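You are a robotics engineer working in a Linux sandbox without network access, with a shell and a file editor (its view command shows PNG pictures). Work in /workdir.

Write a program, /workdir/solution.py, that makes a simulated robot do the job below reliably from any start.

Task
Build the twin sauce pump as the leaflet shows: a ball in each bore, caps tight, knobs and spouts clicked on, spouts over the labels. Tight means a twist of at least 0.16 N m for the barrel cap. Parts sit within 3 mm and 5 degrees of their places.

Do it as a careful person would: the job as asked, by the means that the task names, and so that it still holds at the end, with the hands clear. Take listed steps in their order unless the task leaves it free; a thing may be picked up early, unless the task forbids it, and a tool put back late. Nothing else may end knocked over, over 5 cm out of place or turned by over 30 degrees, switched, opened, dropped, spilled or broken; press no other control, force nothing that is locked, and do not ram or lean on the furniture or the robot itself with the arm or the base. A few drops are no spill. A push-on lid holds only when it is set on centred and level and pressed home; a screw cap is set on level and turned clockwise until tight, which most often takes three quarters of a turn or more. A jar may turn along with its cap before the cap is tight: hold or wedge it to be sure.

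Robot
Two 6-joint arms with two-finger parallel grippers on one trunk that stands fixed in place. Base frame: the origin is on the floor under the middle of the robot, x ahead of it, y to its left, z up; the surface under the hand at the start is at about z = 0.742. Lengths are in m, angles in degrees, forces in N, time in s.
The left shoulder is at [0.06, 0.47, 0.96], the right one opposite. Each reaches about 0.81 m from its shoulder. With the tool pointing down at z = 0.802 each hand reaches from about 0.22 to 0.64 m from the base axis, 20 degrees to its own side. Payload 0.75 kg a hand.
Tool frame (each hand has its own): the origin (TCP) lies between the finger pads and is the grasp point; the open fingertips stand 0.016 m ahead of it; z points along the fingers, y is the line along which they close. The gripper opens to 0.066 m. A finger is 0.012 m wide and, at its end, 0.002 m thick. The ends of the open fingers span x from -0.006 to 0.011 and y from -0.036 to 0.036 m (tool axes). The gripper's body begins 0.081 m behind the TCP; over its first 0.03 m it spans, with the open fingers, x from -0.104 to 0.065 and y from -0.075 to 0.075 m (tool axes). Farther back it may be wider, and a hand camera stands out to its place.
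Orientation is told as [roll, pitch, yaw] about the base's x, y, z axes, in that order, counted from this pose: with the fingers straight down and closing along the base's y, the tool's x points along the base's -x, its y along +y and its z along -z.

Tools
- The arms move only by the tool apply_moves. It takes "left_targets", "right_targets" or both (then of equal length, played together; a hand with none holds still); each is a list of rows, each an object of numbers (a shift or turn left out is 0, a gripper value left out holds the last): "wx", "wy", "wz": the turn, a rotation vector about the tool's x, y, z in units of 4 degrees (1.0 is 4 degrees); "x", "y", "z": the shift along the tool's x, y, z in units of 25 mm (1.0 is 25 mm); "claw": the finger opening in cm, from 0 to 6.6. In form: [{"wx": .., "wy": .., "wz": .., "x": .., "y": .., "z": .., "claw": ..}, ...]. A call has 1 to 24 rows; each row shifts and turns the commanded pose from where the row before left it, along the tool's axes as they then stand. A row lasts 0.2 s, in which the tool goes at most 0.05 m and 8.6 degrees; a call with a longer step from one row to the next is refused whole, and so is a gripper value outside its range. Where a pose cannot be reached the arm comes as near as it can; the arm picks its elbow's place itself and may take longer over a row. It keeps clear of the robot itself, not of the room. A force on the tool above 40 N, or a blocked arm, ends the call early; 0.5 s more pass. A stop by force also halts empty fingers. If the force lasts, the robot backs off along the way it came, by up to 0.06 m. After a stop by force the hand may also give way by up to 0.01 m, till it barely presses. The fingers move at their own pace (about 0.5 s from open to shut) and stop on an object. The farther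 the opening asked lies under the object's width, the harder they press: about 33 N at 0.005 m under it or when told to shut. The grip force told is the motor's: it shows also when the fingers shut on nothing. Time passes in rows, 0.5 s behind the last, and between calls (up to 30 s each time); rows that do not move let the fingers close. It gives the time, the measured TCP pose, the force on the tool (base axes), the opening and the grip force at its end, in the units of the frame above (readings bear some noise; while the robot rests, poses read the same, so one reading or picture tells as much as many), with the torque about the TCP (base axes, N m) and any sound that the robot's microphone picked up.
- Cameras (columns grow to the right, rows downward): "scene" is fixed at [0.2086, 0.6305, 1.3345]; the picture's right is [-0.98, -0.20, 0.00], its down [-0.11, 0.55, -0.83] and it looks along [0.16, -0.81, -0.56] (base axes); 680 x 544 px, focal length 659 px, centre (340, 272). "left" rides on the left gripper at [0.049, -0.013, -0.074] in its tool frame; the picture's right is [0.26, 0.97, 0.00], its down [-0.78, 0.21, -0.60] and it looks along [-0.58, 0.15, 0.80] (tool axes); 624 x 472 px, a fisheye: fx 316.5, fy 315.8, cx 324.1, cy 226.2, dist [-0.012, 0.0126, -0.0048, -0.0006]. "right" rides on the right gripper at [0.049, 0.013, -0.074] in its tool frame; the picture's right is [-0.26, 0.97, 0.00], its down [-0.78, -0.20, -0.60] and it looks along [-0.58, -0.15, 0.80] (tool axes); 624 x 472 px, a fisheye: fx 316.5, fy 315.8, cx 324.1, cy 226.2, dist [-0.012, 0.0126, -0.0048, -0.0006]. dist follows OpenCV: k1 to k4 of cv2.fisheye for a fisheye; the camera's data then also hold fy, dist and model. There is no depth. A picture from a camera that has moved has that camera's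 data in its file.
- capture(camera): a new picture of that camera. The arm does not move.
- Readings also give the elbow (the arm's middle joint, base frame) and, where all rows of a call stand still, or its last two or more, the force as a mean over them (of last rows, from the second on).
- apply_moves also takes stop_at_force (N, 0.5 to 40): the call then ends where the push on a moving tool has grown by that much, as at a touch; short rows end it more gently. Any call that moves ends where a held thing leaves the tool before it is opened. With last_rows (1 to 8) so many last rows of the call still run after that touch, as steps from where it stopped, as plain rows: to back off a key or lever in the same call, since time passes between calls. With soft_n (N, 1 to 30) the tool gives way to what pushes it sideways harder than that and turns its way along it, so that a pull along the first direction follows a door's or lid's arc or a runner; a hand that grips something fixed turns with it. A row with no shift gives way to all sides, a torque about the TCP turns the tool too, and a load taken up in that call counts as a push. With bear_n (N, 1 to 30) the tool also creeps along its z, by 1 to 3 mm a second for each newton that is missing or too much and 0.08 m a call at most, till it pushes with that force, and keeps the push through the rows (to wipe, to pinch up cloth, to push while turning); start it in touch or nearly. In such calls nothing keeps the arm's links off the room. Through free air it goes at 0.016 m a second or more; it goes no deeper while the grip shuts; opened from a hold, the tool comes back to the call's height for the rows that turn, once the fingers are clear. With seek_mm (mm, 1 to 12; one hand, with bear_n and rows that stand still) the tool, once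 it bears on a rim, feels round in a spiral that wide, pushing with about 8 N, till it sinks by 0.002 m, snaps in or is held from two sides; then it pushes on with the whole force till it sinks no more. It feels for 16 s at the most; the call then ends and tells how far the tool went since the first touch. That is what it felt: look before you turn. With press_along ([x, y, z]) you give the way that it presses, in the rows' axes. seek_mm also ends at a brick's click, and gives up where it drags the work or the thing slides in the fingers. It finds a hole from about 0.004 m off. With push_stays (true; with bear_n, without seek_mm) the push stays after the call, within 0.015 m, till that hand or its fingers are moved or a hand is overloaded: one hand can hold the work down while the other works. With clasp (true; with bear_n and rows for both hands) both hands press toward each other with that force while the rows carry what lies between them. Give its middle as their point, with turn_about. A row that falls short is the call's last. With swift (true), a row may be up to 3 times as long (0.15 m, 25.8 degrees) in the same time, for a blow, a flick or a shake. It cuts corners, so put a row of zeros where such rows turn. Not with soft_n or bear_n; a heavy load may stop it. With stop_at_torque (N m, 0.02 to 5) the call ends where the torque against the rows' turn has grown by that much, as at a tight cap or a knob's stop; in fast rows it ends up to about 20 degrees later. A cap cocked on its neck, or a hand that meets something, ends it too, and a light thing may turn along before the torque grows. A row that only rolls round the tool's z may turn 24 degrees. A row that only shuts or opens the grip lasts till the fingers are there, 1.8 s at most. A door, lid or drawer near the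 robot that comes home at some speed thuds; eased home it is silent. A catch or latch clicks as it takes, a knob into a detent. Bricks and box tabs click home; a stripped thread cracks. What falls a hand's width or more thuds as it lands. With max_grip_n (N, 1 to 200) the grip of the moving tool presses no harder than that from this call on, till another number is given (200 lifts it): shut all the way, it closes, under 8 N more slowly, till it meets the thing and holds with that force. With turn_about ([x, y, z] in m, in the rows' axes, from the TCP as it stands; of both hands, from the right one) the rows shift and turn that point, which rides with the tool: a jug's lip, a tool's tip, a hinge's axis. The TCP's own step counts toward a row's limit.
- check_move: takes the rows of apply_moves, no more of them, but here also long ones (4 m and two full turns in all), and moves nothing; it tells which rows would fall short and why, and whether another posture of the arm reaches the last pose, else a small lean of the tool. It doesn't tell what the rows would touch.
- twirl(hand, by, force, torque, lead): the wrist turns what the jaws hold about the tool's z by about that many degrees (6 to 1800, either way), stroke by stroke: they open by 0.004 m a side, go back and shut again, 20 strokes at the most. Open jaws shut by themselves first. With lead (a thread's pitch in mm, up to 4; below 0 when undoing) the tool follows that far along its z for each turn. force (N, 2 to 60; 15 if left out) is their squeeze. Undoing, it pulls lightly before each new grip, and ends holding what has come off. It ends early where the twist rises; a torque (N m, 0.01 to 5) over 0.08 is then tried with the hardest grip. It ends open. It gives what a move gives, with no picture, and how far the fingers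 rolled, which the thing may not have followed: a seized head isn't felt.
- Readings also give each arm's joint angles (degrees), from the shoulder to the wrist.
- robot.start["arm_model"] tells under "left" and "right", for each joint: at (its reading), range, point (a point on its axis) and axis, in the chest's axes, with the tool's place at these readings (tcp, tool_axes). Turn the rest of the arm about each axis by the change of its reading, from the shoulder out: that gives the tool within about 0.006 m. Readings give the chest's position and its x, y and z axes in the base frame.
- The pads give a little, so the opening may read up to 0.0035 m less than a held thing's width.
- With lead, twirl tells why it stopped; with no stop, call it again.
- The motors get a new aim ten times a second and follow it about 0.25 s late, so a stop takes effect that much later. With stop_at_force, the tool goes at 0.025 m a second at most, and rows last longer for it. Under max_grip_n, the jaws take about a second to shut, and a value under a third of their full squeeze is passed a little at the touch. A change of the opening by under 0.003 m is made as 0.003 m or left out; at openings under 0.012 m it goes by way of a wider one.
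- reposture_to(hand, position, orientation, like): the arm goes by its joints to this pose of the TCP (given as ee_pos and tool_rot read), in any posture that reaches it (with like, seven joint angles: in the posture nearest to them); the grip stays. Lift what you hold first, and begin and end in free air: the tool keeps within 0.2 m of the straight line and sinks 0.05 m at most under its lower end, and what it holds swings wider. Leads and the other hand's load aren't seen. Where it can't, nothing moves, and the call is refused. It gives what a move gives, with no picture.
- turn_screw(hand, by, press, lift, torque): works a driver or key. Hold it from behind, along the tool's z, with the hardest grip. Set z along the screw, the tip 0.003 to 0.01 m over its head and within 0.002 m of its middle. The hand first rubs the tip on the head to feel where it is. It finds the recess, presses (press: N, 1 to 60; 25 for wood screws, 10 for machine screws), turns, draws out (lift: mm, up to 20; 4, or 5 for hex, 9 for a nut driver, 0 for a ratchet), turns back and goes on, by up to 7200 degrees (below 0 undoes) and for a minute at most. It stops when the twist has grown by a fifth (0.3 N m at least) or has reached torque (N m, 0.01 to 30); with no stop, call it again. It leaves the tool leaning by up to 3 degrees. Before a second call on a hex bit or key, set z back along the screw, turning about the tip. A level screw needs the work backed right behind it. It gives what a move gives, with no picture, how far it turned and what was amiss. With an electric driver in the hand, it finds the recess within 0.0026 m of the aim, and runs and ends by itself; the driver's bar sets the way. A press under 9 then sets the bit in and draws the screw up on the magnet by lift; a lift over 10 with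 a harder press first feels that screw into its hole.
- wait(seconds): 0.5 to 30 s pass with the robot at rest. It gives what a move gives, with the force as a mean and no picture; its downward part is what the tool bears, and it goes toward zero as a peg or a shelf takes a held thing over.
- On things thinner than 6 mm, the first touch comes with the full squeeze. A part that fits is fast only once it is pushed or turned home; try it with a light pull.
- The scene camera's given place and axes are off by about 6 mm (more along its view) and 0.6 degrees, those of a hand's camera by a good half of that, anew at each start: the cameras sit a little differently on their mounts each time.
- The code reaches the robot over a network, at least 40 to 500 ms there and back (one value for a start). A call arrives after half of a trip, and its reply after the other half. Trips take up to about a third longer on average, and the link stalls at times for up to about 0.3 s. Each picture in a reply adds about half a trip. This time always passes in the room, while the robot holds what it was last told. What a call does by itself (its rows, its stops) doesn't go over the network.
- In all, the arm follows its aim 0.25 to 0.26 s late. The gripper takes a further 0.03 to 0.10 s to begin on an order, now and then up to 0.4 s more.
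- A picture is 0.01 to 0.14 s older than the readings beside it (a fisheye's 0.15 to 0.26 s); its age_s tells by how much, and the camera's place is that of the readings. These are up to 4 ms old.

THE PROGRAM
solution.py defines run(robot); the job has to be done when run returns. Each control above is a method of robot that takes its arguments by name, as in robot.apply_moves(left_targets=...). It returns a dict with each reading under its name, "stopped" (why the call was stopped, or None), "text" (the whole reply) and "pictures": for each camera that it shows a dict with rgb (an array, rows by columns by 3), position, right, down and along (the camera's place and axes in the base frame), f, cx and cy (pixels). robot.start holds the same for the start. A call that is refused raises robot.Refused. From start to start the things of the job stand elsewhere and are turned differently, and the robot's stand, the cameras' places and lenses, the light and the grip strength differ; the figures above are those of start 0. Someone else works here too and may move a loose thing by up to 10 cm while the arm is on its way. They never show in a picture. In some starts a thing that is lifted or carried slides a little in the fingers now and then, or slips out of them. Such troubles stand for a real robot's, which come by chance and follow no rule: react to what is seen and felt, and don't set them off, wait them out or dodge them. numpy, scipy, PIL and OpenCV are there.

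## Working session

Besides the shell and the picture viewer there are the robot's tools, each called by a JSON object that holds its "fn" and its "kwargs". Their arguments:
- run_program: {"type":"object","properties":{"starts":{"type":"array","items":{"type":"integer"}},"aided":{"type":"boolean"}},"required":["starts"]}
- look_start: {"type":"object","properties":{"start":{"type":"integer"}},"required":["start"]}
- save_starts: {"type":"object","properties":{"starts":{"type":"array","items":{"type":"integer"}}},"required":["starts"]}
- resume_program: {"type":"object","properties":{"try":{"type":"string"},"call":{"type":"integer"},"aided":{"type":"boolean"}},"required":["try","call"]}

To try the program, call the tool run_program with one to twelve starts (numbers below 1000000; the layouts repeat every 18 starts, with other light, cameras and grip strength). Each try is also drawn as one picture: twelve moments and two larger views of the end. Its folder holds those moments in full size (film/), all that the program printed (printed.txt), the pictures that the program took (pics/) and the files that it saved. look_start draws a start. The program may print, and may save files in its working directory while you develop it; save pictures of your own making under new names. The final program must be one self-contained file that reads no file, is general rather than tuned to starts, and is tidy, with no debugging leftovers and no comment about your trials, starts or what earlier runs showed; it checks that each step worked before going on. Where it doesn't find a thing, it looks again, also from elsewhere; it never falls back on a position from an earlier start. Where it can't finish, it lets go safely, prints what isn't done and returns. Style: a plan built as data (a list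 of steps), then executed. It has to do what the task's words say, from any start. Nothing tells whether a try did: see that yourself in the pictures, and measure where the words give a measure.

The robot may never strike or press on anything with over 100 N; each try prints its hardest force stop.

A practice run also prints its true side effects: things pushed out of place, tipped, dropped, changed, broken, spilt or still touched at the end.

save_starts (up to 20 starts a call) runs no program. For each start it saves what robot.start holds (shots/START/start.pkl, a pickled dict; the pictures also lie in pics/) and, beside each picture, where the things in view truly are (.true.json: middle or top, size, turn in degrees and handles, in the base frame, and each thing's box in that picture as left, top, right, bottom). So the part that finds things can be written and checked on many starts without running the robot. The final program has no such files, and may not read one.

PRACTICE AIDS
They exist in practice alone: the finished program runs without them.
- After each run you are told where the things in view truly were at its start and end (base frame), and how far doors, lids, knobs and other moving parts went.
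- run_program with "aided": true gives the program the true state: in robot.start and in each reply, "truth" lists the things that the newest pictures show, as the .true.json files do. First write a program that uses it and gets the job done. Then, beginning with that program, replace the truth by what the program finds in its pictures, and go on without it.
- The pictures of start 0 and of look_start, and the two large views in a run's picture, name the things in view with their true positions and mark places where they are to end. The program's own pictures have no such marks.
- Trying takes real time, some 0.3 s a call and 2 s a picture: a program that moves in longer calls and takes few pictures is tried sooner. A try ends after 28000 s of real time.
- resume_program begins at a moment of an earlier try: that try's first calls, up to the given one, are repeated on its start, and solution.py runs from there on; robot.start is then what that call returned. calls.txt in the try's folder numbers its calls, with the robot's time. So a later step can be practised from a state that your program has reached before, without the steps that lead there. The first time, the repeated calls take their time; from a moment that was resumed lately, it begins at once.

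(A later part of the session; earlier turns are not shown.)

```bash
cd /workdir && cat src/e_arm.py src/f_room.py
```

```text
# ---------------------------------------------------------------------------------------------
# The arms
# ---------------------------------------------------------------------------------------------

# Joints: waist, shoulder, elbow, forearm roll, wrist pitch, wrist roll.
DEAD_BAND = np.array([0.12, 0.72, 0.3, 0.06, 0.08, 0.08]) * DEG     # how far a moving joint trails
STIFFNESS = np.array([43, 265, 227, 10.4, 37, 10.4])                 # N m per radian
LOWEST_JOINTS = np.array([-150, -60, 22, -110, 15, -165]) * DEG
HIGHEST_JOINTS = np.array([150, 77.5, 155, 110, 120, 165]) * DEG
LONGEST_REACH = 0.59                                                 # from the shoulder to the wrist
# How far the joint zeros, the arm's stand, the camera's mount and the fingers are likely off.
ERROR_SPREAD = np.r_[np.array([15, 0.3, 0.4, 4, 3, 5]) * DEG, spread_of((500, 500, 10), (0.5, 0.5, 0.01)),
                     spread_of(4, 0.4), np.array([1, 1, 0.5]) * MM]
NO_ERRORS = np.r_[np.zeros(8), -TABLE_HEIGHT, np.zeros(12)]


class Arm:
    """One arm. 'Read' poses are those of the motors; all others are true poses in the station frame."""

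    def __init__(self, robot, name):
        self.robot, self.name, self.side = robot, name, 1 if name == "left" else -1
        start = robot.start
        model = start["arm_model"][name]
        shoulder, elbow, wrist = (np.array(model["point"][k]) for k in (1, 3, 5))
        self.shoulder = shoulder + start["chest position"]
        self.lengths = [np.linalg.norm(a - b) for a, b in ((shoulder, elbow), (elbow, wrist), (wrist, model["tcp"]))]
        self.errors = NO_ERRORS.copy()
        self.sightings, self.fingers = [], None
        self.note(start)
        self.aim = self.read            # the pose that the motors were last told
        self.wish = self.joints         # the joint angles that were meant by it
        self.bias, self.lead = np.zeros((2, 6))         # added to them against sag and friction
        self.force, self.bearing = 0, HOLD              # how hard a point of the hand presses down
        self.load = None                # the pose of the held part in the tool frame
        self.snapped = False
        self.first_picture = picture = start["pictures"][name]
        axes = Rotation.from_matrix(np.stack([picture[k] for k in ("right", "down", "along")], 1)).as_matrix()
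        self.nominal_mount = inverse(self.read) @ pose(picture["position"], axes)

    # Kinematics

    def links(self, joints):
        """The frames of the six joints and of the tool, by the motors."""
        frames, frame = [], pose(self.shoulder)
        for value, axis, length in zip(joints, (Z, Y, Y, Z, Y, Z), (0, *self.lengths[:2], 0, 0, self.lengths[2])):
            frame = frame @ spun(value * axis)
            frames.append(frame)
            frame = frame @ pose(length * Z)
        return frames + [frame]

    def solve(self, frame):
        """The joint angles of a read pose."""
        upper, fore, hand = self.lengths
        wrist = frame[:3, 3] - hand * frame[:3, 2] - self.shoulder
        waist = np.arctan2(wrist[1], wrist[0])
        elbow = np.arccos(np.clip((wrist @ wrist - upper ** 2 - fore ** 2) / (2 * upper * fore), -1, 1))
        shoulder = angle(Z, wrist) - np.arctan2(fore * np.sin(elbow), upper + fore * np.cos(elbow))
        rest = (turn(waist * Z) @ turn((shoulder + elbow) * Y)).T @ frame[:3, :3]
        return np.array([waist, shoulder, elbow, np.arctan2(rest[1, 2], rest[0, 2]),
                         np.arccos(np.clip(rest[2, 2], -1, 1)), np.arctan2(rest[2, 1], -rest[2, 0])])

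    def tool_at(self, joints, errors=None):
        errors = self.errors if errors is None else errors
        return nudge(errors[6:12]) @ self.links(joints + errors[:6])[-1] @ pose(errors[18:])

    def mount(self, errors=None):
        return nudge((self.errors if errors is None else errors)[12:18]) @ self.nominal_mount

    def joints_for(self, tool):
        return wrapped(self.solve(inverse(nudge(self.errors[6:12])) @ tool @ pose(-self.errors[18:])) - self.errors[:6])

    def slack(self, tool):
        """How far the joints stay from their limits at this pose; below 0 it is out of reach."""
        joints = self.joints_for(tool)
        return min((joints - LOWEST_JOINTS).min(), (HIGHEST_JOINTS - joints).min())

    def jacobian(self, joints, point):
        """How a point of the hand shifts and turns with each joint."""
        frames = nudge(self.errors[6:12]) @ self.links(joints + self.errors[:6])
        axes = np.array([frame[:3, k] for frame, k in zip(frames, (2, 1, 1, 2, 1, 2))])
        arms = placed(self.tool_at(joints), point) - frames[:6, :3, 3]
        return np.vstack([np.cross(axes, arms).T, axes.T])

    @property
    def tool(self):
        return self.tool_at(self.joints)

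    @property
    def base(self):
        return placed(nudge(self.errors[6:12]), self.shoulder)

    def heading(self, place):
        """The direction from the shoulder to a place."""
        return np.arctan2(place[1] - self.base[1], place[0] - self.base[0])

    def calibrate(self):
        """Fits the arm's errors to its sightings of the pump and of its own fingers."""
        def whiten(fit, floor):
            return np.linalg.cholesky(np.linalg.inv(np.linalg.inv(fit.firmness) + np.diag(floor ** 2))).T

        weights = [whiten(fit, spread_of(0.25, 0.05)) for _, _, fit in self.sightings]
        finger_weight = whiten(self.fingers, spread_of(0.15, 0.1))

        def misfit(errors):
            rows = [(errors - NO_ERRORS) / ERROR_SPREAD, finger_weight @ between(self.fingers.pose, nudge(-errors[12:18]))]
            for (joints, camera, fit), weight in zip(self.sightings, weights):
                seen = camera @ inverse(self.tool_at(joints, errors) @ self.mount(errors))
                rows.append(weight @ between(fit.pose, seen))
            return np.concatenate(rows)

        result = least_squares(misfit, self.errors, x_scale=ERROR_SPREAD / 10, loss="soft_l1")
        self.errors = result.x
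        return np.linalg.norm(result.fun[len(NO_ERRORS) + 6:].reshape(-1, 6), axis=1)

    # Talking to the robot

    def note(self, reply):
        axes = Rotation.from_euler("xyz", reply[self.name + "_tool_rot"], degrees=True).as_matrix()
        self.read = pose(reply[self.name + "_ee_pos"], axes @ np.diag([-1, 1, -1]))
        self.joints = self.solve(self.read)
        self.opening = reply[self.name + "_grip_width"]
        self.torque = reply[self.name + "_wrist_torque"][2]     # against a clockwise turn

    def send(self, path, opening=None, rest=2, **options):
        """Commands a path of joint angles."""
        rows, frame = [], self.aim
        for joints in path:
            goal = self.links(joints)[-1]
            step = between(frame, goal)
            count = int(max(np.linalg.norm(step[:3]) / 0.045, np.linalg.norm(step[3:]) / (8.2 * DEG))) + 1
            for left in range(count, 0, -1):
                step = between(frame, goal) / left
                rows.append(dict(zip(("x", "y", "z", "wx", "wy", "wz"), np.r_[step[:3] / 0.025, step[3:] / (4 * DEG)].tolist())))
                frame = frame @ nudge(step)
        rows += [{"x": 0.0} for _ in range(rest)]
        if opening is not None:
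            rows[0]["claw"] = float(np.clip(opening, 0, WIDEST) * 100)
        for first in range(0, len(rows), 24):
            reply = self.robot.apply_moves(**{self.name + "_targets": rows[first:first + 24]}, **options)
            self.note(reply)
            self.snapped |= "snap" in str(reply.get("heard"))
            if reply["stopped"] or "out of reach" in reply["text"]:
                self.aim, self.wish = self.read, self.joints
                self.bias, self.lead, self.force = np.zeros(6), np.zeros(6), 0
                if len(path) or reply["stopped"]:
                    raise Trouble(f"the {self.name} arm was stopped: {reply['stopped'] or 'out of reach'}")
                return
        self.aim = frame

    def look(self):
        picture = self.robot.capture(camera=self.name)["pictures"][self.name]
        return View(picture, self.tool, self.mount(), self.opening, self.joints)

    # Moving

    def push(self):
        """How far the soft joints are told beyond the wish, so that they press."""
        return self.jacobian(self.wish, self.bearing)[2] * -self.force / STIFFNESS

    def follow(self, path, **options):
        """Goes through these joint angles, leading each joint by its dead band."""
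        commands = []
        for joints in path:
            self.lead = np.clip(self.lead + 6 * (joints - self.wish), -DEAD_BAND, DEAD_BAND)
            self.wish = joints
            commands.append(joints + self.bias + self.lead + self.push())
        self.send(commands, **options)

    def travel(self, path, **options):
        """A move through free air: what the joints fall short by is made up for in the next one."""
        self.follow(path, **options)
        self.bias = self.bias + 0.7 * (self.wish - self.joints)

    def swing(self, start, end):
        """Joint angles, one set a row, that lead from one set to another with the wrist on a straight line."""
        wrists = [self.links(joints)[4][:3, 3] for joints in (start, end)]
        count = int(max(np.linalg.norm(wrists[1] - wrists[0]) / 0.03, np.abs(end - start).max() / (6 * DEG))) + 1
        path = []
        for share in np.linspace(0, 1, count + 1)[1:]:
            wrist = wrists[0] + share * (wrists[1] - wrists[0])
            path.append(np.r_[self.solve(pose(wrist + self.lengths[2] * Z))[:3], (start + share * (end - start))[3:]])
        return path

    def lifted(self, joints, level):
        """The joint angles with the wrist raised to a level, and drawn in as far as that needs."""
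        tool = self.tool_at(joints)
        wrist = tool[:3, 3] - self.lengths[2] * tool[:3, 2] - self.base
        height = max(wrist[2], level - self.base[2])
        scale = min(1, np.sqrt(max(LONGEST_REACH ** 2 - height ** 2, 0.01)) / np.hypot(*wrist[:2]))
        shifted = pose(np.r_[wrist[:2] * scale, height] - wrist) @ tool
        return np.clip(self.joints_for(shifted), LOWEST_JOINTS, HIGHEST_JOINTS)

    def facing(self, target, distance, heading, lean, roll=0.0):
        """The tool pose from which the camera sees a target just beyond the fingertips."""
        eye = self.mount()[:3, 3]
        sight = unit(np.array([0, 0, 0.1]) - eye)
        tool = pointing(target, heading, lean, roll)
        return tool @ pose(-eye - distance * sight)

    def line(self, goal, pace):
        """Joint angles, one set a row, that lead straight to a pose."""
        start = self.tool_at(self.wish)
        step = between(start, goal)
        count = int(max(np.linalg.norm(step[:3]) / pace, np.linalg.norm(step[3:]) / (5 * DEG))) + 1
        return [self.joints_for(start @ nudge(step * k / count)) for k in range(1, count + 1)]

    def glide(self, goal, pace=8 * MM):
        self.follow(self.line(goal, pace), rest=1)

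    def height(self, point):
        return placed(self.tool, point)[2]

    def rise(self, point, level):
        """Lifts a point of the hand straight up to a level, or as far as the arm reaches."""
        for _ in range(2):
            start, missing = self.tool_at(self.wish), level - self.height(point)
            lifts = [lift for lift in np.arange(missing, 4 * MM, -5 * MM) if self.slack(raised(start, lift)) > -5 * DEG]
            if lifts:
                self.glide(raised(start, lifts[0]))

    def steer(self, goal, point):
        """Has the wrist, which has little friction, take out what a point of the hand is off sideways."""
        weights, tool = np.r_[1, 1, 0, [0.02] * 3], self.tool
        miss = np.r_[placed(goal, point) - placed(tool, point), Rotation.from_matrix(goal[:3, :3] @ tool[:3, :3].T).as_rotvec()]
        slopes = self.jacobian(self.joints, point)[:, 3:] * weights[:, None]
        self.bias[3:] += 0.7 * np.linalg.lstsq(slopes, miss * weights, rcond=None)[0]

    def lower(self, goal, point, pace, patience, play=0.0, steered=True):
        """Goes down over a pose till a point of the hand truly is at its height there.

        Tells whether it got there. It gives up where the hand falls behind by more than its patience;
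        till the hand first moves, the play of the joints is allowed for too.
        """
        level = placed(goal, point)[2]
        above, owed, sinking = placed(self.tool_at(self.wish), point)[2] - level, -play, not play
        while self.height(point) > level + 0.8 * MM:
            before = self.height(point)
            step = min(pace, before - level + 0.3 * MM + abs(owed) / 3, (before - level) / 2 + 2 * MM)
            if steered and sinking:
                self.steer(goal, point)
            above -= step
            self.glide(raised(goal, above))
            behind = step - 2 * (before - self.height(point))
            sinking = behind < 0
            owed = max(0, owed + behind) if sinking else owed + behind
            if owed > patience:
                self.glide(raised(goal, above + owed))
                return False
        return True

    def approach(self, goal, point, pace=15 * MM):
        """Comes down to a pose through free air."""
        self.glide(raised(goal, placed(self.tool_at(self.wish), point)[2] - placed(goal, point)[2]))
        if not self.lower(goal, point, pace, 6 * MM, play=12 * MM):
            raise Trouble(f"something is in the {self.name} hand's way")

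    def bear(self, point, force):
        """From now on, presses a point of the hand down on what it rests on with this force (N)."""
        meant = self.tool_at(self.wish)
        self.wish = self.joints_for(raised(meant, self.height(point) - placed(meant, point)[2]))
        self.force, self.bearing = force, point
        self.lead = DEAD_BAND * np.tanh(2 * self.push() / DEAD_BAND)
        start, end = self.solve(self.aim), self.wish + self.bias + self.lead + self.push()
        self.send([start + share * (end - start) for share in (1 / 3, 2 / 3, 1)])

    def swivel(self, point, by, sink=0.0):
        """Turns the hand about the vertical through one of its points."""
        start = raised(self.tool_at(self.wish), -sink)
        self.glide(swivelled(start, point, by))

    def jaws(self, opening, force=200):
        self.send([], opening=opening, rest=4, max_grip_n=force)

# ---------------------------------------------------------------------------------------------
# Keeping clear of things
# ---------------------------------------------------------------------------------------------

def box_skin(x0, x1, y0, y1, z0, z1):
    """Points on the faces of a box that is given in mm."""
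    ticks = [np.linspace(a, b, int((b - a) / 11) + 2) for a, b in ((x0, x1), (y0, y1), (z0, z1))]
    points = np.stack(np.meshgrid(*ticks), -1).reshape(-1, 3)
    return points[((points == [x0, y0, z0]) | (points == [x1, y1, z1])).any(1)] * MM


def finger_skin():
    tip, shank = np.array(FINGER_TIP), np.array(FINGER_SHANK)
    levels = [tip + share * (shank - tip) for share in np.linspace(0, 1, 9)] + [np.array(FINGER_ROOT[:4])]
    return np.vstack([level[::2] + share * (level[1::2] - level[::2]) for level in levels for share in np.linspace(0, 1, 5)])


# The fingers' rail, the camera, the motor, the housing opposite the camera, and the wrist.
HAND_SKIN = np.vstack([box_skin(-19, 19, -75, 75, -96, -71), box_skin(19, 63, -22, 22, -92, -72),
                       box_skin(-42, 20, -25, 25, -131, -84), box_skin(-105, -42, -25, 25, -135, -91),
                       box_skin(-30, 30, -30, 30, -185, -131), box_skin(-38, 38, -38, 38, -235, -185)])
FINGER_SKIN = finger_skin()


def fingers_at(tool, opening):
    return placed(tool, np.vstack([finger(FINGER_SKIN, opening, side) for side in (-1, 1)]))


class Room:
    """What the hands must keep clear of: the table, the leaflet, posts and blocks."""

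    def __init__(self, posts=(), blocks=(), leaflet=None):
        self.posts = np.array(posts).reshape(-1, 4)         # x, y, radius, top
        self.blocks = np.array(blocks).reshape(-1, 5)       # x, y, half length, half width, top
        self.leaflet = leaflet                              # the least and the greatest y that it covers

    def gaps(self, points):
        """For each point, about its distance from the nearest thing that stands on the table."""
        x, y, z = points.T[:, :, None]
        posts = self.posts[self.posts[:, 3] > z.min() - 0.04].T
        blocks = self.blocks.T
        sideways = np.hstack([np.hypot(x - posts[0], y - posts[1]) - posts[2],
                              np.maximum(np.abs(x - blocks[0]) - blocks[2], np.abs(y - blocks[1]) - blocks[3])])
        gaps = np.maximum(sideways, z - np.r_[posts[3], blocks[4]]).min(1, initial=1)
        if self.leaflet is None:
            return gaps
        before = (LEAFLET_FOOT - x) * np.cos(LEAFLET_LEAN) + z * np.sin(LEAFLET_LEAN)
        return np.minimum(gaps, np.max([before, self.leaflet[0] - y, y - self.leaflet[1], z - LEAFLET_TOP], axis=0)[:, 0])

    def summit(self, place, reach):
        """The height of the highest post within reach of a place."""
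        near = np.hypot(*(self.posts[:, :2] - place[:2]).T) < self.posts[:, 2] + reach
        return self.posts[near, 3].max(initial=0)

    def clearance(self, tool, opening):
        """The room left round the hand; its body counts as a little larger than it is."""
        body = placed(tool, HAND_SKIN)
        return min(min(self.gaps(body).min(), body[:, 2].min()) - 4 * MM, self.gaps(fingers_at(tool, opening)).min())

    def route(self, arm, goal, load=None):
        """A path of joint angles to the goal; the load is given as points in the tool frame."""
        def room_at(tool):
            carried = placed(tool, PAD[None] if load is None else load)
            return min(self.clearance(tool, arm.opening), self.gaps(carried).min(), carried[:, 2].min() - 22 * MM)

        def wanted(tool):
            return min(26 * MM, *(room - 3 * MM + 0.25 * np.linalg.norm(tool[:3, 3] - place) for room, place in ends))

        start, end = arm.wish, arm.joints_for(goal)
        ends = [(room_at(tool), tool[:3, 3]) for tool in (arm.tool_at(start), goal)]
        best = (-np.inf, None)
        for level in (0, *np.arange(0.28, 0.56, 0.03)):
            stops = [start, arm.lifted(start, level), arm.lifted(end, level), end] if level else [start, end]
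            path = [joints for a, b in zip(stops, stops[1:]) if np.abs(a - b).max() > 1e-3 for joints in arm.swing(a, b)]
            tools = [arm.tool_at(joints) for joints in path + [(a + b) / 2 for a, b in zip([start] + path, path)]]
            spare = min((room_at(tool) - wanted(tool) for tool in tools), default=0)
            if spare >= 0:
                return path or [end]
            best = max(best, (spare, path), key=lambda pair: pair[0])
        if best[0] < -15 * MM:
            raise Trouble(f"the {arm.name} arm has no free way")
        return best[1]
```

```bash
cd /workdir && cat src/c_models.py src/d_vision.py src/d_z_search.py
```

```text
TABLE_HEIGHT = 0.742
PLATE_TOP = 5.0
BARREL_X, OUTLET_X, SIDE_Y = 25.0, -21.1, 50.0
BARREL_TOP, OUTLET_TOP = 85.4, 49.2
LABEL = (-54.8, -40.0, 15.9, 84.1, 5.7)
LEAFLET_FOOT, LEAFLET_LEAN, LEAFLET_WIDTH, LEAFLET_TOP = 0.187, 30 * DEG, 0.42, 0.262


def pump_shape():
    rings, tubes, cores = [], [], []
    lines = rectangle(-54.6, 54.6, -89.4, 89.4, PLATE_TOP)
    for side in (-1, 1):
        y = side * SIDE_Y
        lines += rectangle(*LABEL[:2], side * LABEL[2], side * LABEL[3], LABEL[4])
        rings += [(BARREL_X, y, z, r) for z, r in ((PLATE_TOP, 17.8), (BARREL_TOP, 17.3), (BARREL_TOP - 1.7, 12.8))]
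        rings += [(OUTLET_X, y, z, r) for z, r in ((PLATE_TOP, 15.4), (OUTLET_TOP - 0.5, 12), (OUTLET_TOP - 0.9, 8.3))]
        tubes += [post(PLATE_TOP, BARREL_TOP - 1.5, 17.8, BARREL_X, y), post(PLATE_TOP, 34, 15.4, OUTLET_X, y),
                  post(37, OUTLET_TOP - 1, 12, OUTLET_X, y)]
        cores.append(post(33, 38, 12, OUTLET_X, y))
    return Shape(rings, lines, tubes, cores=cores, spacing=3.5)


PUMP = pump_shape()


@dataclass(frozen=True, eq=False)
class Kind:
    """A kind of part. Its frame has the origin under its middle and z up, as it is built in."""
    name: str
    look: str           # what tells it from the table: red, yellow, light, dark or shiny
    shape: Shape
    width: float        # between the jaws
    height: float
    grip: float         # where the pads hold it, above its foot
    squeeze: float      # N
    ups: tuple          # the directions in its frame that may point up where it lies

    def grounded(self, frame):
        """The pose raised or lowered so that the part touches the mat."""
        return raised(frame, -min(frame[2, 3], placed(frame, self.shape.skin)[:, 2].min()))

    @cached_property
    def rests(self):
        """The poses in which it may lie, with its middle over the origin; the first one is upright."""
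        poses = []
        for up in self.ups:
            axes = turn(np.pi * X) if up[2] == -1 else aligning(np.array(up, float), Z)
            rest = self.grounded(pose(axes=axes) @ pose(-self.shape.middle))
            alike = self is not SPOUT and not any(up[:2])
            poses += [spun(heading * Z) @ rest for heading in ([0] if alike else np.arange(0, 360, 15) * DEG)]
        return poses


def kind(name, look, shape, width, height, grip, squeeze, lying=()):
    return Kind(name, look, shape, width * MM, height * MM, grip * MM, squeeze, ((0, 0, 1), *lying))


CAP_SHAPE = Shape([(0, 0, 17, 21.8), (0, 0, 0, 22.9), (0, 0, 17, 5.5)], tubes=[post(0, 14, 22.9)], cores=[post(14, 17, 21.8)])
COLLAR_SHAPE = Shape([(0, 0, 11.5, 12.3), (0, 0, 0.3, 12.3), (0, 0, 12, 5.2)], tubes=[post(0, 11.8, 12.3)], spacing=1.5)
KNOB_SHAPE = Shape([(0, 0, 25, 12.95), (0, 0, 20.9, 16.85), (0, 0, 9.5, 16.85)], tubes=[post(9.5, 20.9, 16.85)],
                   cores=[post(20.9, 25, 12.95), post(0, 9.5, 9)])
SPOUT_SHAPE = Shape([(0, 0, 0, 16), (0, 0, 0, 12.7), (0, 0, 19.1, 16)],
                    tubes=[post(0, 19.1, 16), ((-3, 0, 33.5), (-33, 0, 37.3), 4.5), ((-36.9, 0, 35.1), (-41.3, 0, 27), 4.5)],
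                    cores=[post(19.1, 23, 11), post(23, 33, 4.5), ((-33, 0, 37.3), (-36.9, 0, 35.1), 4.5)])
SPRING_SHAPE = Shape([(0, 0, 0.5, 8.8), (0, 0, 35.3, 8.8)], tubes=[post(0.5, 35.3, 8.8)], spacing=1.5, ragged=True)
PLUNGER_SHAPE = Shape([(0, 0, z, r) for z, r in ((8, 12.4), (11.2, 12.4), (18, 12.4), (18, 4.4), (111.8, 4.35), (120.8, 3), (122, 2))],
                      tubes=[post(2, 18, 12.4), post(18, 111.8, 4.35), post(113, 120.8, 3)], cores=[post(0, 2, 11)])

# Of a ball, only the side that mirrors the room stands out; the rest mirrors the mat.
BALL = kind("ball", "shiny", Shape([(0, 0, 10.3, 5.8)], cores=[post(6.8, 13.8, 5.8)]), 14, 14, 7.5, 15)
SPOUT = kind("spout", "light", SPOUT_SHAPE, 32, 43, 13, 200,
             [(x, side * y, z) for x, y, z in ((-0.1, 0.77, -0.63), (0.24, 0.96, -0.09)) for side in (-1, 1)])
PLUNGER = kind("plunger", "light", PLUNGER_SHAPE, 8.7, 122, 78, 200, [(1, 0, -0.09)])
CAPS = {colour: kind(f"{colour} cap", colour, CAP_SHAPE, 46, 17, 8, 200, [X, -Z]) for colour in ("red", "yellow")}
SPRING = kind("spring", "shiny", SPRING_SHAPE, 18, 36, 22, 12, [X])
COLLARS = {colour: kind(f"{colour} collar", colour, COLLAR_SHAPE, 24.6, 12, 6.5, 20, [X]) for colour in ("red", "yellow")}
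KNOB = kind("knob", "dark", KNOB_SHAPE, 33.7, 25, 14, 200, [(0.77, 0, 0.64), X, -Z])

# The finger on the tool's +y side with the jaws shut: edges that its camera sees sharply, and the
# corners of its tip, shank and root.
FINGER_EDGES = [((5.5, -0.05, 15.65), (-0.5, -0.05, 15.6)), ((-2.3, 0.16, 13.5), (-24.1, 6.24, -46.9)),
                ((0.05, 2.39, -7.2), (-15.8, 6.81, -51.1)), ((8.6, 2.44, 14.1), (15.8, 18.83, -22.3))]
FINGER_TIP = [(-1.6, 0, 15.6), (8.3, 0, 15.6), (-1.6, 1.8, 15.6), (8.3, 1.8, 15.6)]
FINGER_SHANK = [(-17.8, 4.5, -29.5), (19, 4.5, -29.5), (-17.8, 18, -29.5), (17.2, 22.1, -29.5)]
FINGER_ROOT = [(-27, 7, -55), (29, 7, -55), (-27, 27, -55), (29, 28, -55), (25, 27, -40), (25, 5.5, -40),
               (-25, 7, -81), (24, 7, -81), (-25, 28, -81), (24, 28, -81)]
PAD = np.array([3.3, 0, 15.6]) * MM
HOLD = PAD - 3.5 * MM * Z
WIDEST = 66 * MM


def finger(points, opening, side):
    return (np.array(points) * MM + opening / 2 * Y) * [1, side, 1]


# ---------------------------------------------------------------------------------------------
# Pictures and the fitting of shapes to them
# ---------------------------------------------------------------------------------------------

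class View:
    """A picture of a hand's fisheye camera, with the camera's pose in the station frame."""

    def __init__(self, picture, tool, mount, opening, joints=None):
        self.picture, self.joints = picture, joints
        self.rgb = np.ascontiguousarray(picture["rgb"])
        self.focal = np.array([picture["f"], picture["fy"]])
        self.centre = np.array([picture["cx"], picture["cy"]])
        self.lens = np.r_[np.asarray(picture["dist"])[::-1], 1]
        self.opening = opening
        self.locate(tool, mount)

    def locate(self, tool, mount):
        self.tool, self.camera = tool, tool @ mount
        self.eye = self.camera[:3, 3]
        clear = np.zeros(self.rgb.shape[:2], np.uint8)
        cv2.circle(clear, tuple(int(c) for c in self.centre), int(0.98 * self.focal[0]), 1, -1)
        for side in (-1, 1):
            for corners in (FINGER_TIP + FINGER_SHANK, FINGER_SHANK + FINGER_ROOT):
                corners = finger(corners, self.opening, side)
                self.paint(clear, placed(tool, corners), 0)
        self.clear = cv2.erode(clear, np.ones((7, 7)), borderValue=0) > 0

    @cached_property
    def smooth(self):
        return blurred(self.rgb.astype(np.float32) / 255, 0.8)

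    @cached_property
    def grain(self):
        """The edges as vectors at twice their angle, spread over about 1.5 mm."""
        across, down = (cv2.Sobel(np.sqrt(self.smooth + 0.02), -1, *order) / 8 for order in ((1, 0), (0, 1)))
        field = np.dstack([(across ** 2 - down ** 2).sum(2), (2 * across * down).sum(2)])
        field /= (across ** 2 + down ** 2).sum(2, keepdims=True) + 0.012 ** 2
        spread = np.clip(1.3 * MM * self.focal[0] / self.eye[2], 1, 3)
        return blurred(field, spread) * np.float32(np.hypot(1, spread / 2))

    @cached_property
    def looks(self):
        """For each look of a part, how much each pixel has it."""
        red, yellow = colours(self.rgb)
        grey = self.smooth.mean(2)
        small = cv2.resize(self.rgb, None, fx=0.25, fy=0.25, interpolation=cv2.INTER_AREA).mean(2).astype(np.uint8)
        reach = int(np.clip(0.012 * self.focal[0] / self.eye[2], 8, 30))
        ground = cv2.resize(cv2.medianBlur(small, 2 * reach + 1), grey.shape[::-1]).astype(np.float32) / 255 + 0.02
        plain = ~(red | yellow)
        glare = self.smooth[..., :2].min(2) > 0.92
        pale = np.clip(0.35 + 4 * (self.smooth[..., 1] - self.smooth[..., 2]), 0, 1)
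        detail = np.abs(grey - cv2.medianBlur(grey, 5)) + 0.5 * np.abs(grey - blurred(grey, 1.5))
        looks = {"red": red, "yellow": np.maximum(yellow, glare * pale),
                 "light": plain * np.clip((grey / ground - 1.1) / 0.4, 0, 1),
                 "dark": plain * np.clip((0.95 - grey / ground) / 0.25, 0, 1),
                 "shiny": np.clip((blurred(detail, 1.2) / np.sqrt(ground) - 0.008) / 0.03, 0, 1)}
        return {name: blurred(look.astype(np.float32), 0.8) for name, look in looks.items()}

    def paint(self, mask, corners, value):
        """Fills the picture of the convex body with these corners."""
        shares = np.linspace(0, 1, 9)[:, None, None, None]
        pixels = self.project(shares * corners[:, None] + (1 - shares) * corners[None]).reshape(-1, 2)
        cv2.fillConvexPoly(mask, cv2.convexHull(np.round(pixels).astype(np.int32)), value)

    def project(self, points):
        local = (np.asarray(points) - self.eye) @ self.camera[:3, :3]
        radius = np.hypot(local[..., 0], local[..., 1]) + 1e-12
        off_axis = np.minimum(np.arctan2(radius, local[..., 2]), 1.5)
        bent = off_axis * np.polyval(self.lens, off_axis ** 2)
        return local[..., :2] * (bent / radius)[..., None] * self.focal + self.centre

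    def rays(self, pixels):
        flat = (np.asarray(pixels, float) - self.centre) / self.focal
        bent = np.linalg.norm(flat, axis=-1, keepdims=True)
        off_axis = bent
        for _ in range(4):
            off_axis = bent / np.polyval(self.lens, off_axis ** 2)
        return np.concatenate([unit(flat) * np.sin(off_axis), np.cos(off_axis)], -1) @ self.camera[:3, :3].T

    def shows(self, pixels):
        """Which pixels lie in the picture and beside the fingers."""
        height, width = self.clear.shape
        index = np.clip(np.round(pixels).astype(int), 0, [width - 1, height - 1])
        return self.clear[index[..., 1], index[..., 0]]

    def edges(self, pixels, normals, reach):
        """How far along each normal the nearest strong edge lies (pixels), and its strength."""
        steps = np.arange(-reach - 1, reach + 1.01, 0.5)
        line = pixels[:, None] + steps[:, None] * normals[:, None]
        sideways = (normals[:, ::-1] * [-1, 1])[:, None]
        profile = sum(sample(self.smooth, line + shift * sideways) for shift in (-1.5, 0, 1.5)) / 3
        slope = np.linalg.norm(profile[:, 2:] - profile[:, :-2], axis=2)
        slope /= np.sqrt(profile[:, 1:-1].mean(2) + 0.05)
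        inner = slope[:, 1:-1]
        peaks = (inner >= slope[:, :-2]) & (inner > slope[:, 2:])
        merit = np.sqrt(inner) * peaks * np.exp(-(steps[2:-2] / reach) ** 2)
        best, rows = merit.argmax(1), np.arange(len(pixels))
        before, top, after = (slope[rows, best + k] for k in range(3))
        offset = steps[best + 2] + 0.25 * (before - after) / np.minimum(before - 2 * top + after, -1e-9)
        return np.clip(offset, -reach, reach), top * peaks[rows, best]


def blurred(image, spread):
    return cv2.GaussianBlur(image, (0, 0), spread)


def sample(image, pixels):
    pixels = pixels.astype(np.float32)
    return cv2.remap(image, pixels[..., 0], pixels[..., 1], cv2.INTER_LINEAR, borderMode=cv2.BORDER_REPLICATE)


@dataclass
class Fit:
    pose: np.ndarray
    firmness: np.ndarray    # the inverse covariance of a step from the pose
    match: float            # the share of the visible outline that lies on an edge
    count: int              # how many points of the outline are visible


def visible_outline(shape, frame, view, others):
    points, tangents = shape.outline(placed(inverse(frame), view.eye))
    world = placed(frame, points)
    _, sideways, ahead = placed(inverse(view.tool), world).T
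    seen = view.shows(view.project(world)) | ((np.abs(sideways) < view.opening / 2 + 1.5 * MM) & (ahead < PAD[2]))
    for other, place in others:
        back = inverse(place)
        seen &= ~other.hides(placed(back, world), placed(back, view.eye), 0.7 * MM)
    return points[seen], tangents[seen]


def edge_errors(view, frame, points, tangents, reach):
    """The edges' offsets in pixels, their weights, and the offsets' change with a step of the pose."""
    world = placed(frame, points)
    pixels = view.project(world)
    slopes = np.stack([view.project(world + 1e-5 * axis) - pixels for axis in frame[:3, :3].T], -1) / 1e-5
    normals = unit(np.einsum("nij,nj->ni", slopes, tangents))[:, ::-1] * [-1, 1]
    offsets, strength = view.edges(pixels, normals, reach)
    pull = np.einsum("ni,nij->nj", normals, slopes)
    return offsets, np.clip((strength - 0.015) / 0.07, 0, 1), np.hstack([pull, np.cross(points, pull)])


def fit_outline(outline, guess, views, spread, reaches):
    """Moves the guess till the outline lies on edges. The spread says how far it is likely off."""
    steps = np.diag(spread) if np.ndim(spread) == 1 else spread
    frame, prior = guess, np.linalg.inv(steps @ steps.T)
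    firmness, match, count = prior, 0.0, 0
    for reach in reaches:
        visible = [(view, *outline(frame, view)) for view in views]
        found = [edge_errors(view, frame, points, tangents, reach) for view, points, tangents in visible if len(points)]
        if not found:
            return Fit(frame, prior, 0.0, 0)
        offsets, trust, slopes = (np.concatenate(column) for column in zip(*found))
        drift, step, scale = between(guess, frame), np.zeros(6), max(reach / 5, 0.45)
        for widen in (3, 2, 1, 1, 1):
            weights = trust / (1 + ((offsets - slopes @ step) / (scale * widen)) ** 2) / (2 * scale) ** 2
            firmness = prior + slopes.T @ (weights[:, None] * slopes)
            step = np.linalg.solve(firmness, slopes.T @ (weights * offsets) - prior @ drift)
        frame = frame @ nudge(step)
        match, count = np.mean((np.abs(offsets - slopes @ step) < 0.8) & (trust > 0.1)), len(offsets)
    return Fit(frame, firmness, match, count)


def fit_shape(shape, guess, views, spread, reaches=(6, 4, 3, 2), others=()):
    return fit_outline(lambda frame, view: visible_outline(shape, frame, view, others), guess, views, spread, reaches)


def spread_of(shift_mm, turn_degrees):
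    return np.r_[np.broadcast_to(shift_mm, 3) * MM, np.broadcast_to(turn_degrees, 3) * DEG]


def spread_about(frame, pivot, spread):
    """A spread that is given along and about the axes of a pivot, as steps of the frame."""
    pivot = inverse(frame) @ pivot
    axes = pivot[:3, :3]
    return np.block([[axes, np.cross(pivot[:3, 3], axes.T).T], [0 * axes, axes]]) * spread


def fit_fingers(pictures, mount):
    """Finds the open fingers, which stay in place in pictures taken from different poses."""
    blend = np.mean([picture["rgb"] for picture in pictures], axis=0).astype(np.uint8)
    view = View({**pictures[0], "rgb": blend}, pose(), mount, WIDEST)
    edges = [along(*finger(edge, WIDEST, side), 2 * MM) for edge in FINGER_EDGES for side in (-1, 1)]
    points, tangents = (np.vstack(column) for column in zip(*edges))
    grey = blurred(np.sqrt(view.smooth.mean(2)), 1.5)
    slope = np.dstack([cv2.Sobel(grey, -1, 1, 0), cv2.Sobel(grey, -1, 0, 1)])
    normals = unit(view.project(points + MM * tangents) - view.project(points))[:, ::-1] * [-1, 1]
    steps = np.arange(-11, 11.1, 1) * MM
    shifts = np.stack(np.meshgrid(steps, steps, steps), -1).reshape(-1, 3)
    merits = np.sqrt(np.abs((sample(slope, view.project(points + shifts[:, None])) * normals).sum(2))).mean(1)
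    fits = [fit_outline(lambda frame, view: (points, tangents), pose(shift), [view], spread_of(5, 0.4), (6, 4, 3, 2, 2))
            for shift in shifts[np.argsort(-merits)[:12]]]
    return max(fits, key=lambda fit: fit.match)


def colours(rgb):
    """Masks of the red and of the yellow pixels."""
    hue, saturation, value = np.moveaxis(cv2.cvtColor(rgb, cv2.COLOR_RGB2HSV), -1, 0)
    red = ((hue < 9) | (hue > 168)) & (saturation > 85) & (value > 60)
    yellow = (hue > 15) & (hue < 36) & (saturation > 85) & (value > 80)
    return red, yellow


def find_labels(view, centre, span, headings):
    """Searches round the centre for the pump's two labels; gives a merit and the pump's pose."""
    masks = [cv2.morphologyEx(mask.astype(np.uint8), cv2.MORPH_CLOSE, np.ones((5, 5))).astype(np.float32)
             for mask in colours(view.rgb)]
    cell = 2 * MM
    x, y = np.meshgrid(np.arange(-7, 8) * cell, np.arange(-48, 49) * cell, indexing="ij")
    inside = (np.abs(x) < 7.4 * MM) & (np.abs(y) > LABEL[2] * MM) & (np.abs(y) < LABEL[3] * MM)
    patterns = [(np.where(inside, 1, -0.7) * (side * y > 0) / inside.sum() * 2).astype(np.float32) for side in (1, -1)]
    xs, ys = np.arange(-span, span, cell), np.arange(-span - 0.1, span + 0.1, cell)
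    grid = np.stack(np.meshgrid(xs, ys, [0], indexing="ij"), -1)[:, :, 0]
    best = (0, None)
    for heading in headings:
        for height in (-12 * MM, 0, 12 * MM):
            plane = pose(centre + height * Z, turn(heading * Z))
            pixels = view.project(placed(plane, grid))
            red, yellow = (np.maximum(cv2.matchTemplate(sample(mask, pixels) * view.shows(pixels), pattern, cv2.TM_CCORR), 0)
                           for mask, pattern in zip(masks, patterns))
            merit = np.sqrt(red * yellow)
            i, j = np.unravel_index(merit.argmax(), merit.shape)
            if merit[i, j] > best[0]:
                middle = np.array([(LABEL[0] + LABEL[1]) / 2, 0, LABEL[4]]) * MM
                best = (merit[i, j], plane @ pose(grid[i + 7, j + 48] - middle))
    return best


# ---------------------------------------------------------------------------------------------
# Searching the table
# ---------------------------------------------------------------------------------------------

CELL = 2 * MM
GRID = np.stack(np.meshgrid(np.arange(-0.24, 0.33, CELL), np.arange(-0.35, 0.35, CELL), [0], indexing="ij"), -1)[:, :, 0]


def worth(view, points):
    """How well a view shows these points: the closer and steeper, the better."""
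    distance = np.linalg.norm(view.eye - points, axis=-1)
    return view.shows(view.project(points)) * (view.eye[2] - points[..., 2]) ** 2 / distance ** 3


def best_views(views, place, span, count):
    """The views that show all of a thing best."""
    points = place + span * np.array([X, -X, Y, -Y, 0 * Z])
    merits = [worth(view, points).min() * ~PUMP.hides(points, view.eye, 0).any() for view in views]
    return [views[k] for k in np.argsort(merits)[::-1][:count] if merits[k] > 0] or views[-1:]


def plan_view(views, look, height):
    """A map of the table that tells how much the views agree on a look at this height."""
    points = GRID + height * Z
    weights = [worth(view, points) for view in views]
    total = sum(weight * sample(view.looks[look], view.project(points)) for view, weight in zip(views, weights))
    return (total / (sum(weights) + 1e-9)).astype(np.float32)


def likely_places(kind, views, free, count):
    """The places within the free cells where something of the kind's look and size stands out."""
    evidence = plan_view(views, kind.look, min(0.7 * kind.height, 17 * MM))
    evidence -= np.maximum(np.median(evidence, 0, keepdims=True), np.median(evidence, 1, keepdims=True))
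    evidence = np.maximum(evidence, 0) * free
    radius = int(kind.width / 2 / CELL) + 1
    distance = np.hypot(*np.mgrid[-radius - 4:radius + 5, -radius - 4:radius + 5])
    inner, outer = distance < radius, (distance > radius + 1) & (distance < radius + 4.5)
    merit = blurred(cv2.filter2D(evidence, -1, inner / inner.sum() - outer / outer.sum()), 1) * free
    peaks = (merit == cv2.dilate(merit, np.uint8(distance < radius + 3))) & (merit > 0.02)
    return GRID[peaks][np.argsort(-merit[peaks])[:count]]


def likeness(kind, frame, shifts, view):
    """How much the picture looks like the part at the pose, for each of the shifts; nan where it is hidden."""
    eye = placed(inverse(frame), view.eye)
    middle = placed(frame, kind.shape.middle)
    offsets = (view.project(middle + shifts) - view.project(middle))[:, None]
    on, beside = (view.project(placed(frame, points)) + offsets for points in kind.shape.patches(eye))
    seen = view.shows(on)
    inside = (sample(view.looks[kind.look], on) * seen).sum(1) / (seen.sum(1) + 1e-9)
    if kind is KNOB:        # its flat top may mirror the lamp
        inside = np.minimum(2 * inside, 1)
    open_beside = view.shows(beside)
    outside = (sample(view.looks[kind.look], beside) * open_beside).sum(1) / (open_beside.sum(1) + 1e-9)
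    if kind.look == "shiny":
        merit = inside - outside
    else:
        points, tangents = kind.shape.outline(eye)
        pixels = view.project(placed(frame, points))
        u, v = unit(view.project(placed(frame, points + 1e-4 * tangents)) - pixels).T
        edges = (sample(view.grain, pixels + offsets) * np.c_[v ** 2 - u ** 2, -2 * u * v]).sum(2).mean(1)
        merit = np.sqrt(np.maximum(edges, 0) * np.maximum(inside - 0.6 * outside, 0))
    return np.where(seen.mean(1) > 0.7, merit, np.nan)


def locate(kind, guesses, views, reach, spacing, count=1):
    """The poses that look most like the part, within a level reach of the guesses, with their likeness."""
    ticks = np.arange(-round(reach / spacing), round(reach / spacing) + 1) * spacing
    shifts = np.stack(np.meshgrid(ticks, ticks, [0]), -1).reshape(-1, 3)
    found = []
    for guess in guesses:
        merits = np.array([likeness(kind, guess, shifts, view) for view in views])
        merit = np.nansum(merits, 0) / np.maximum(np.isfinite(merits).sum(0), 0.7 * len(views))
        peaks = np.flatnonzero(merit == cv2.dilate(merit.reshape(len(ticks), -1), np.ones((5, 5))).ravel())
        found += [(merit[k], pose(shifts[k]) @ guess) for k in peaks[np.argsort(-merit[peaks])[:count]]]
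    return sorted(found, key=lambda entry: -entry[0])[:count]


def ball_in_bore(view, seat, rim_height, wide):
    """Whether a picture from above shows a ball, which is far darker than the bottom of an empty bore."""
    def brightness(height, radii):
        centre = np.r_[seat[:2, 3], height]
        points = np.vstack([around(centre, Z, radius * MM, 0.7 * MM)[0] for radius in radii])
        return np.median(sample(view.smooth, view.project(points)[None]).mean(2))

    ratio = brightness(seat[2, 3] + BALL.width / 2, np.arange(0.8, 5, 0.8)) / brightness(rim_height, [15 if wide else 10.2])
    return bool(ratio < (0.34 if wide else 0.48))


def find_leaflet(views):
    """The least and the greatest y of the leaflet, by the step in brightness along its foot."""
    ys = np.arange(-0.33, 0.33, CELL)
    rows = [np.stack([np.full_like(ys, x), ys, np.full_like(ys, z)], 1)
            for x, z in ((LEAFLET_FOOT + 7 * MM, 6 * MM), (LEAFLET_FOOT + 10 * MM, 11 * MM))]
    points = np.stack(rows)
    weights = [worth(view, points) for view in views]
    total = sum(weight * sample(view.smooth, view.project(points)).mean(2) for view, weight in zip(views, weights))
    grey = (total / (sum(weights) + 1e-9)).mean(0)
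    rise = np.convolve(grey, [1] * 6 + [-1] * 6, "same")
    span = round(LEAFLET_WIDTH / CELL)
    first = 6 + np.argmax((rise[:-span] - rise[span:])[6:-6])
    return ys[first] - CELL / 2, ys[first + span] - CELL / 2
```

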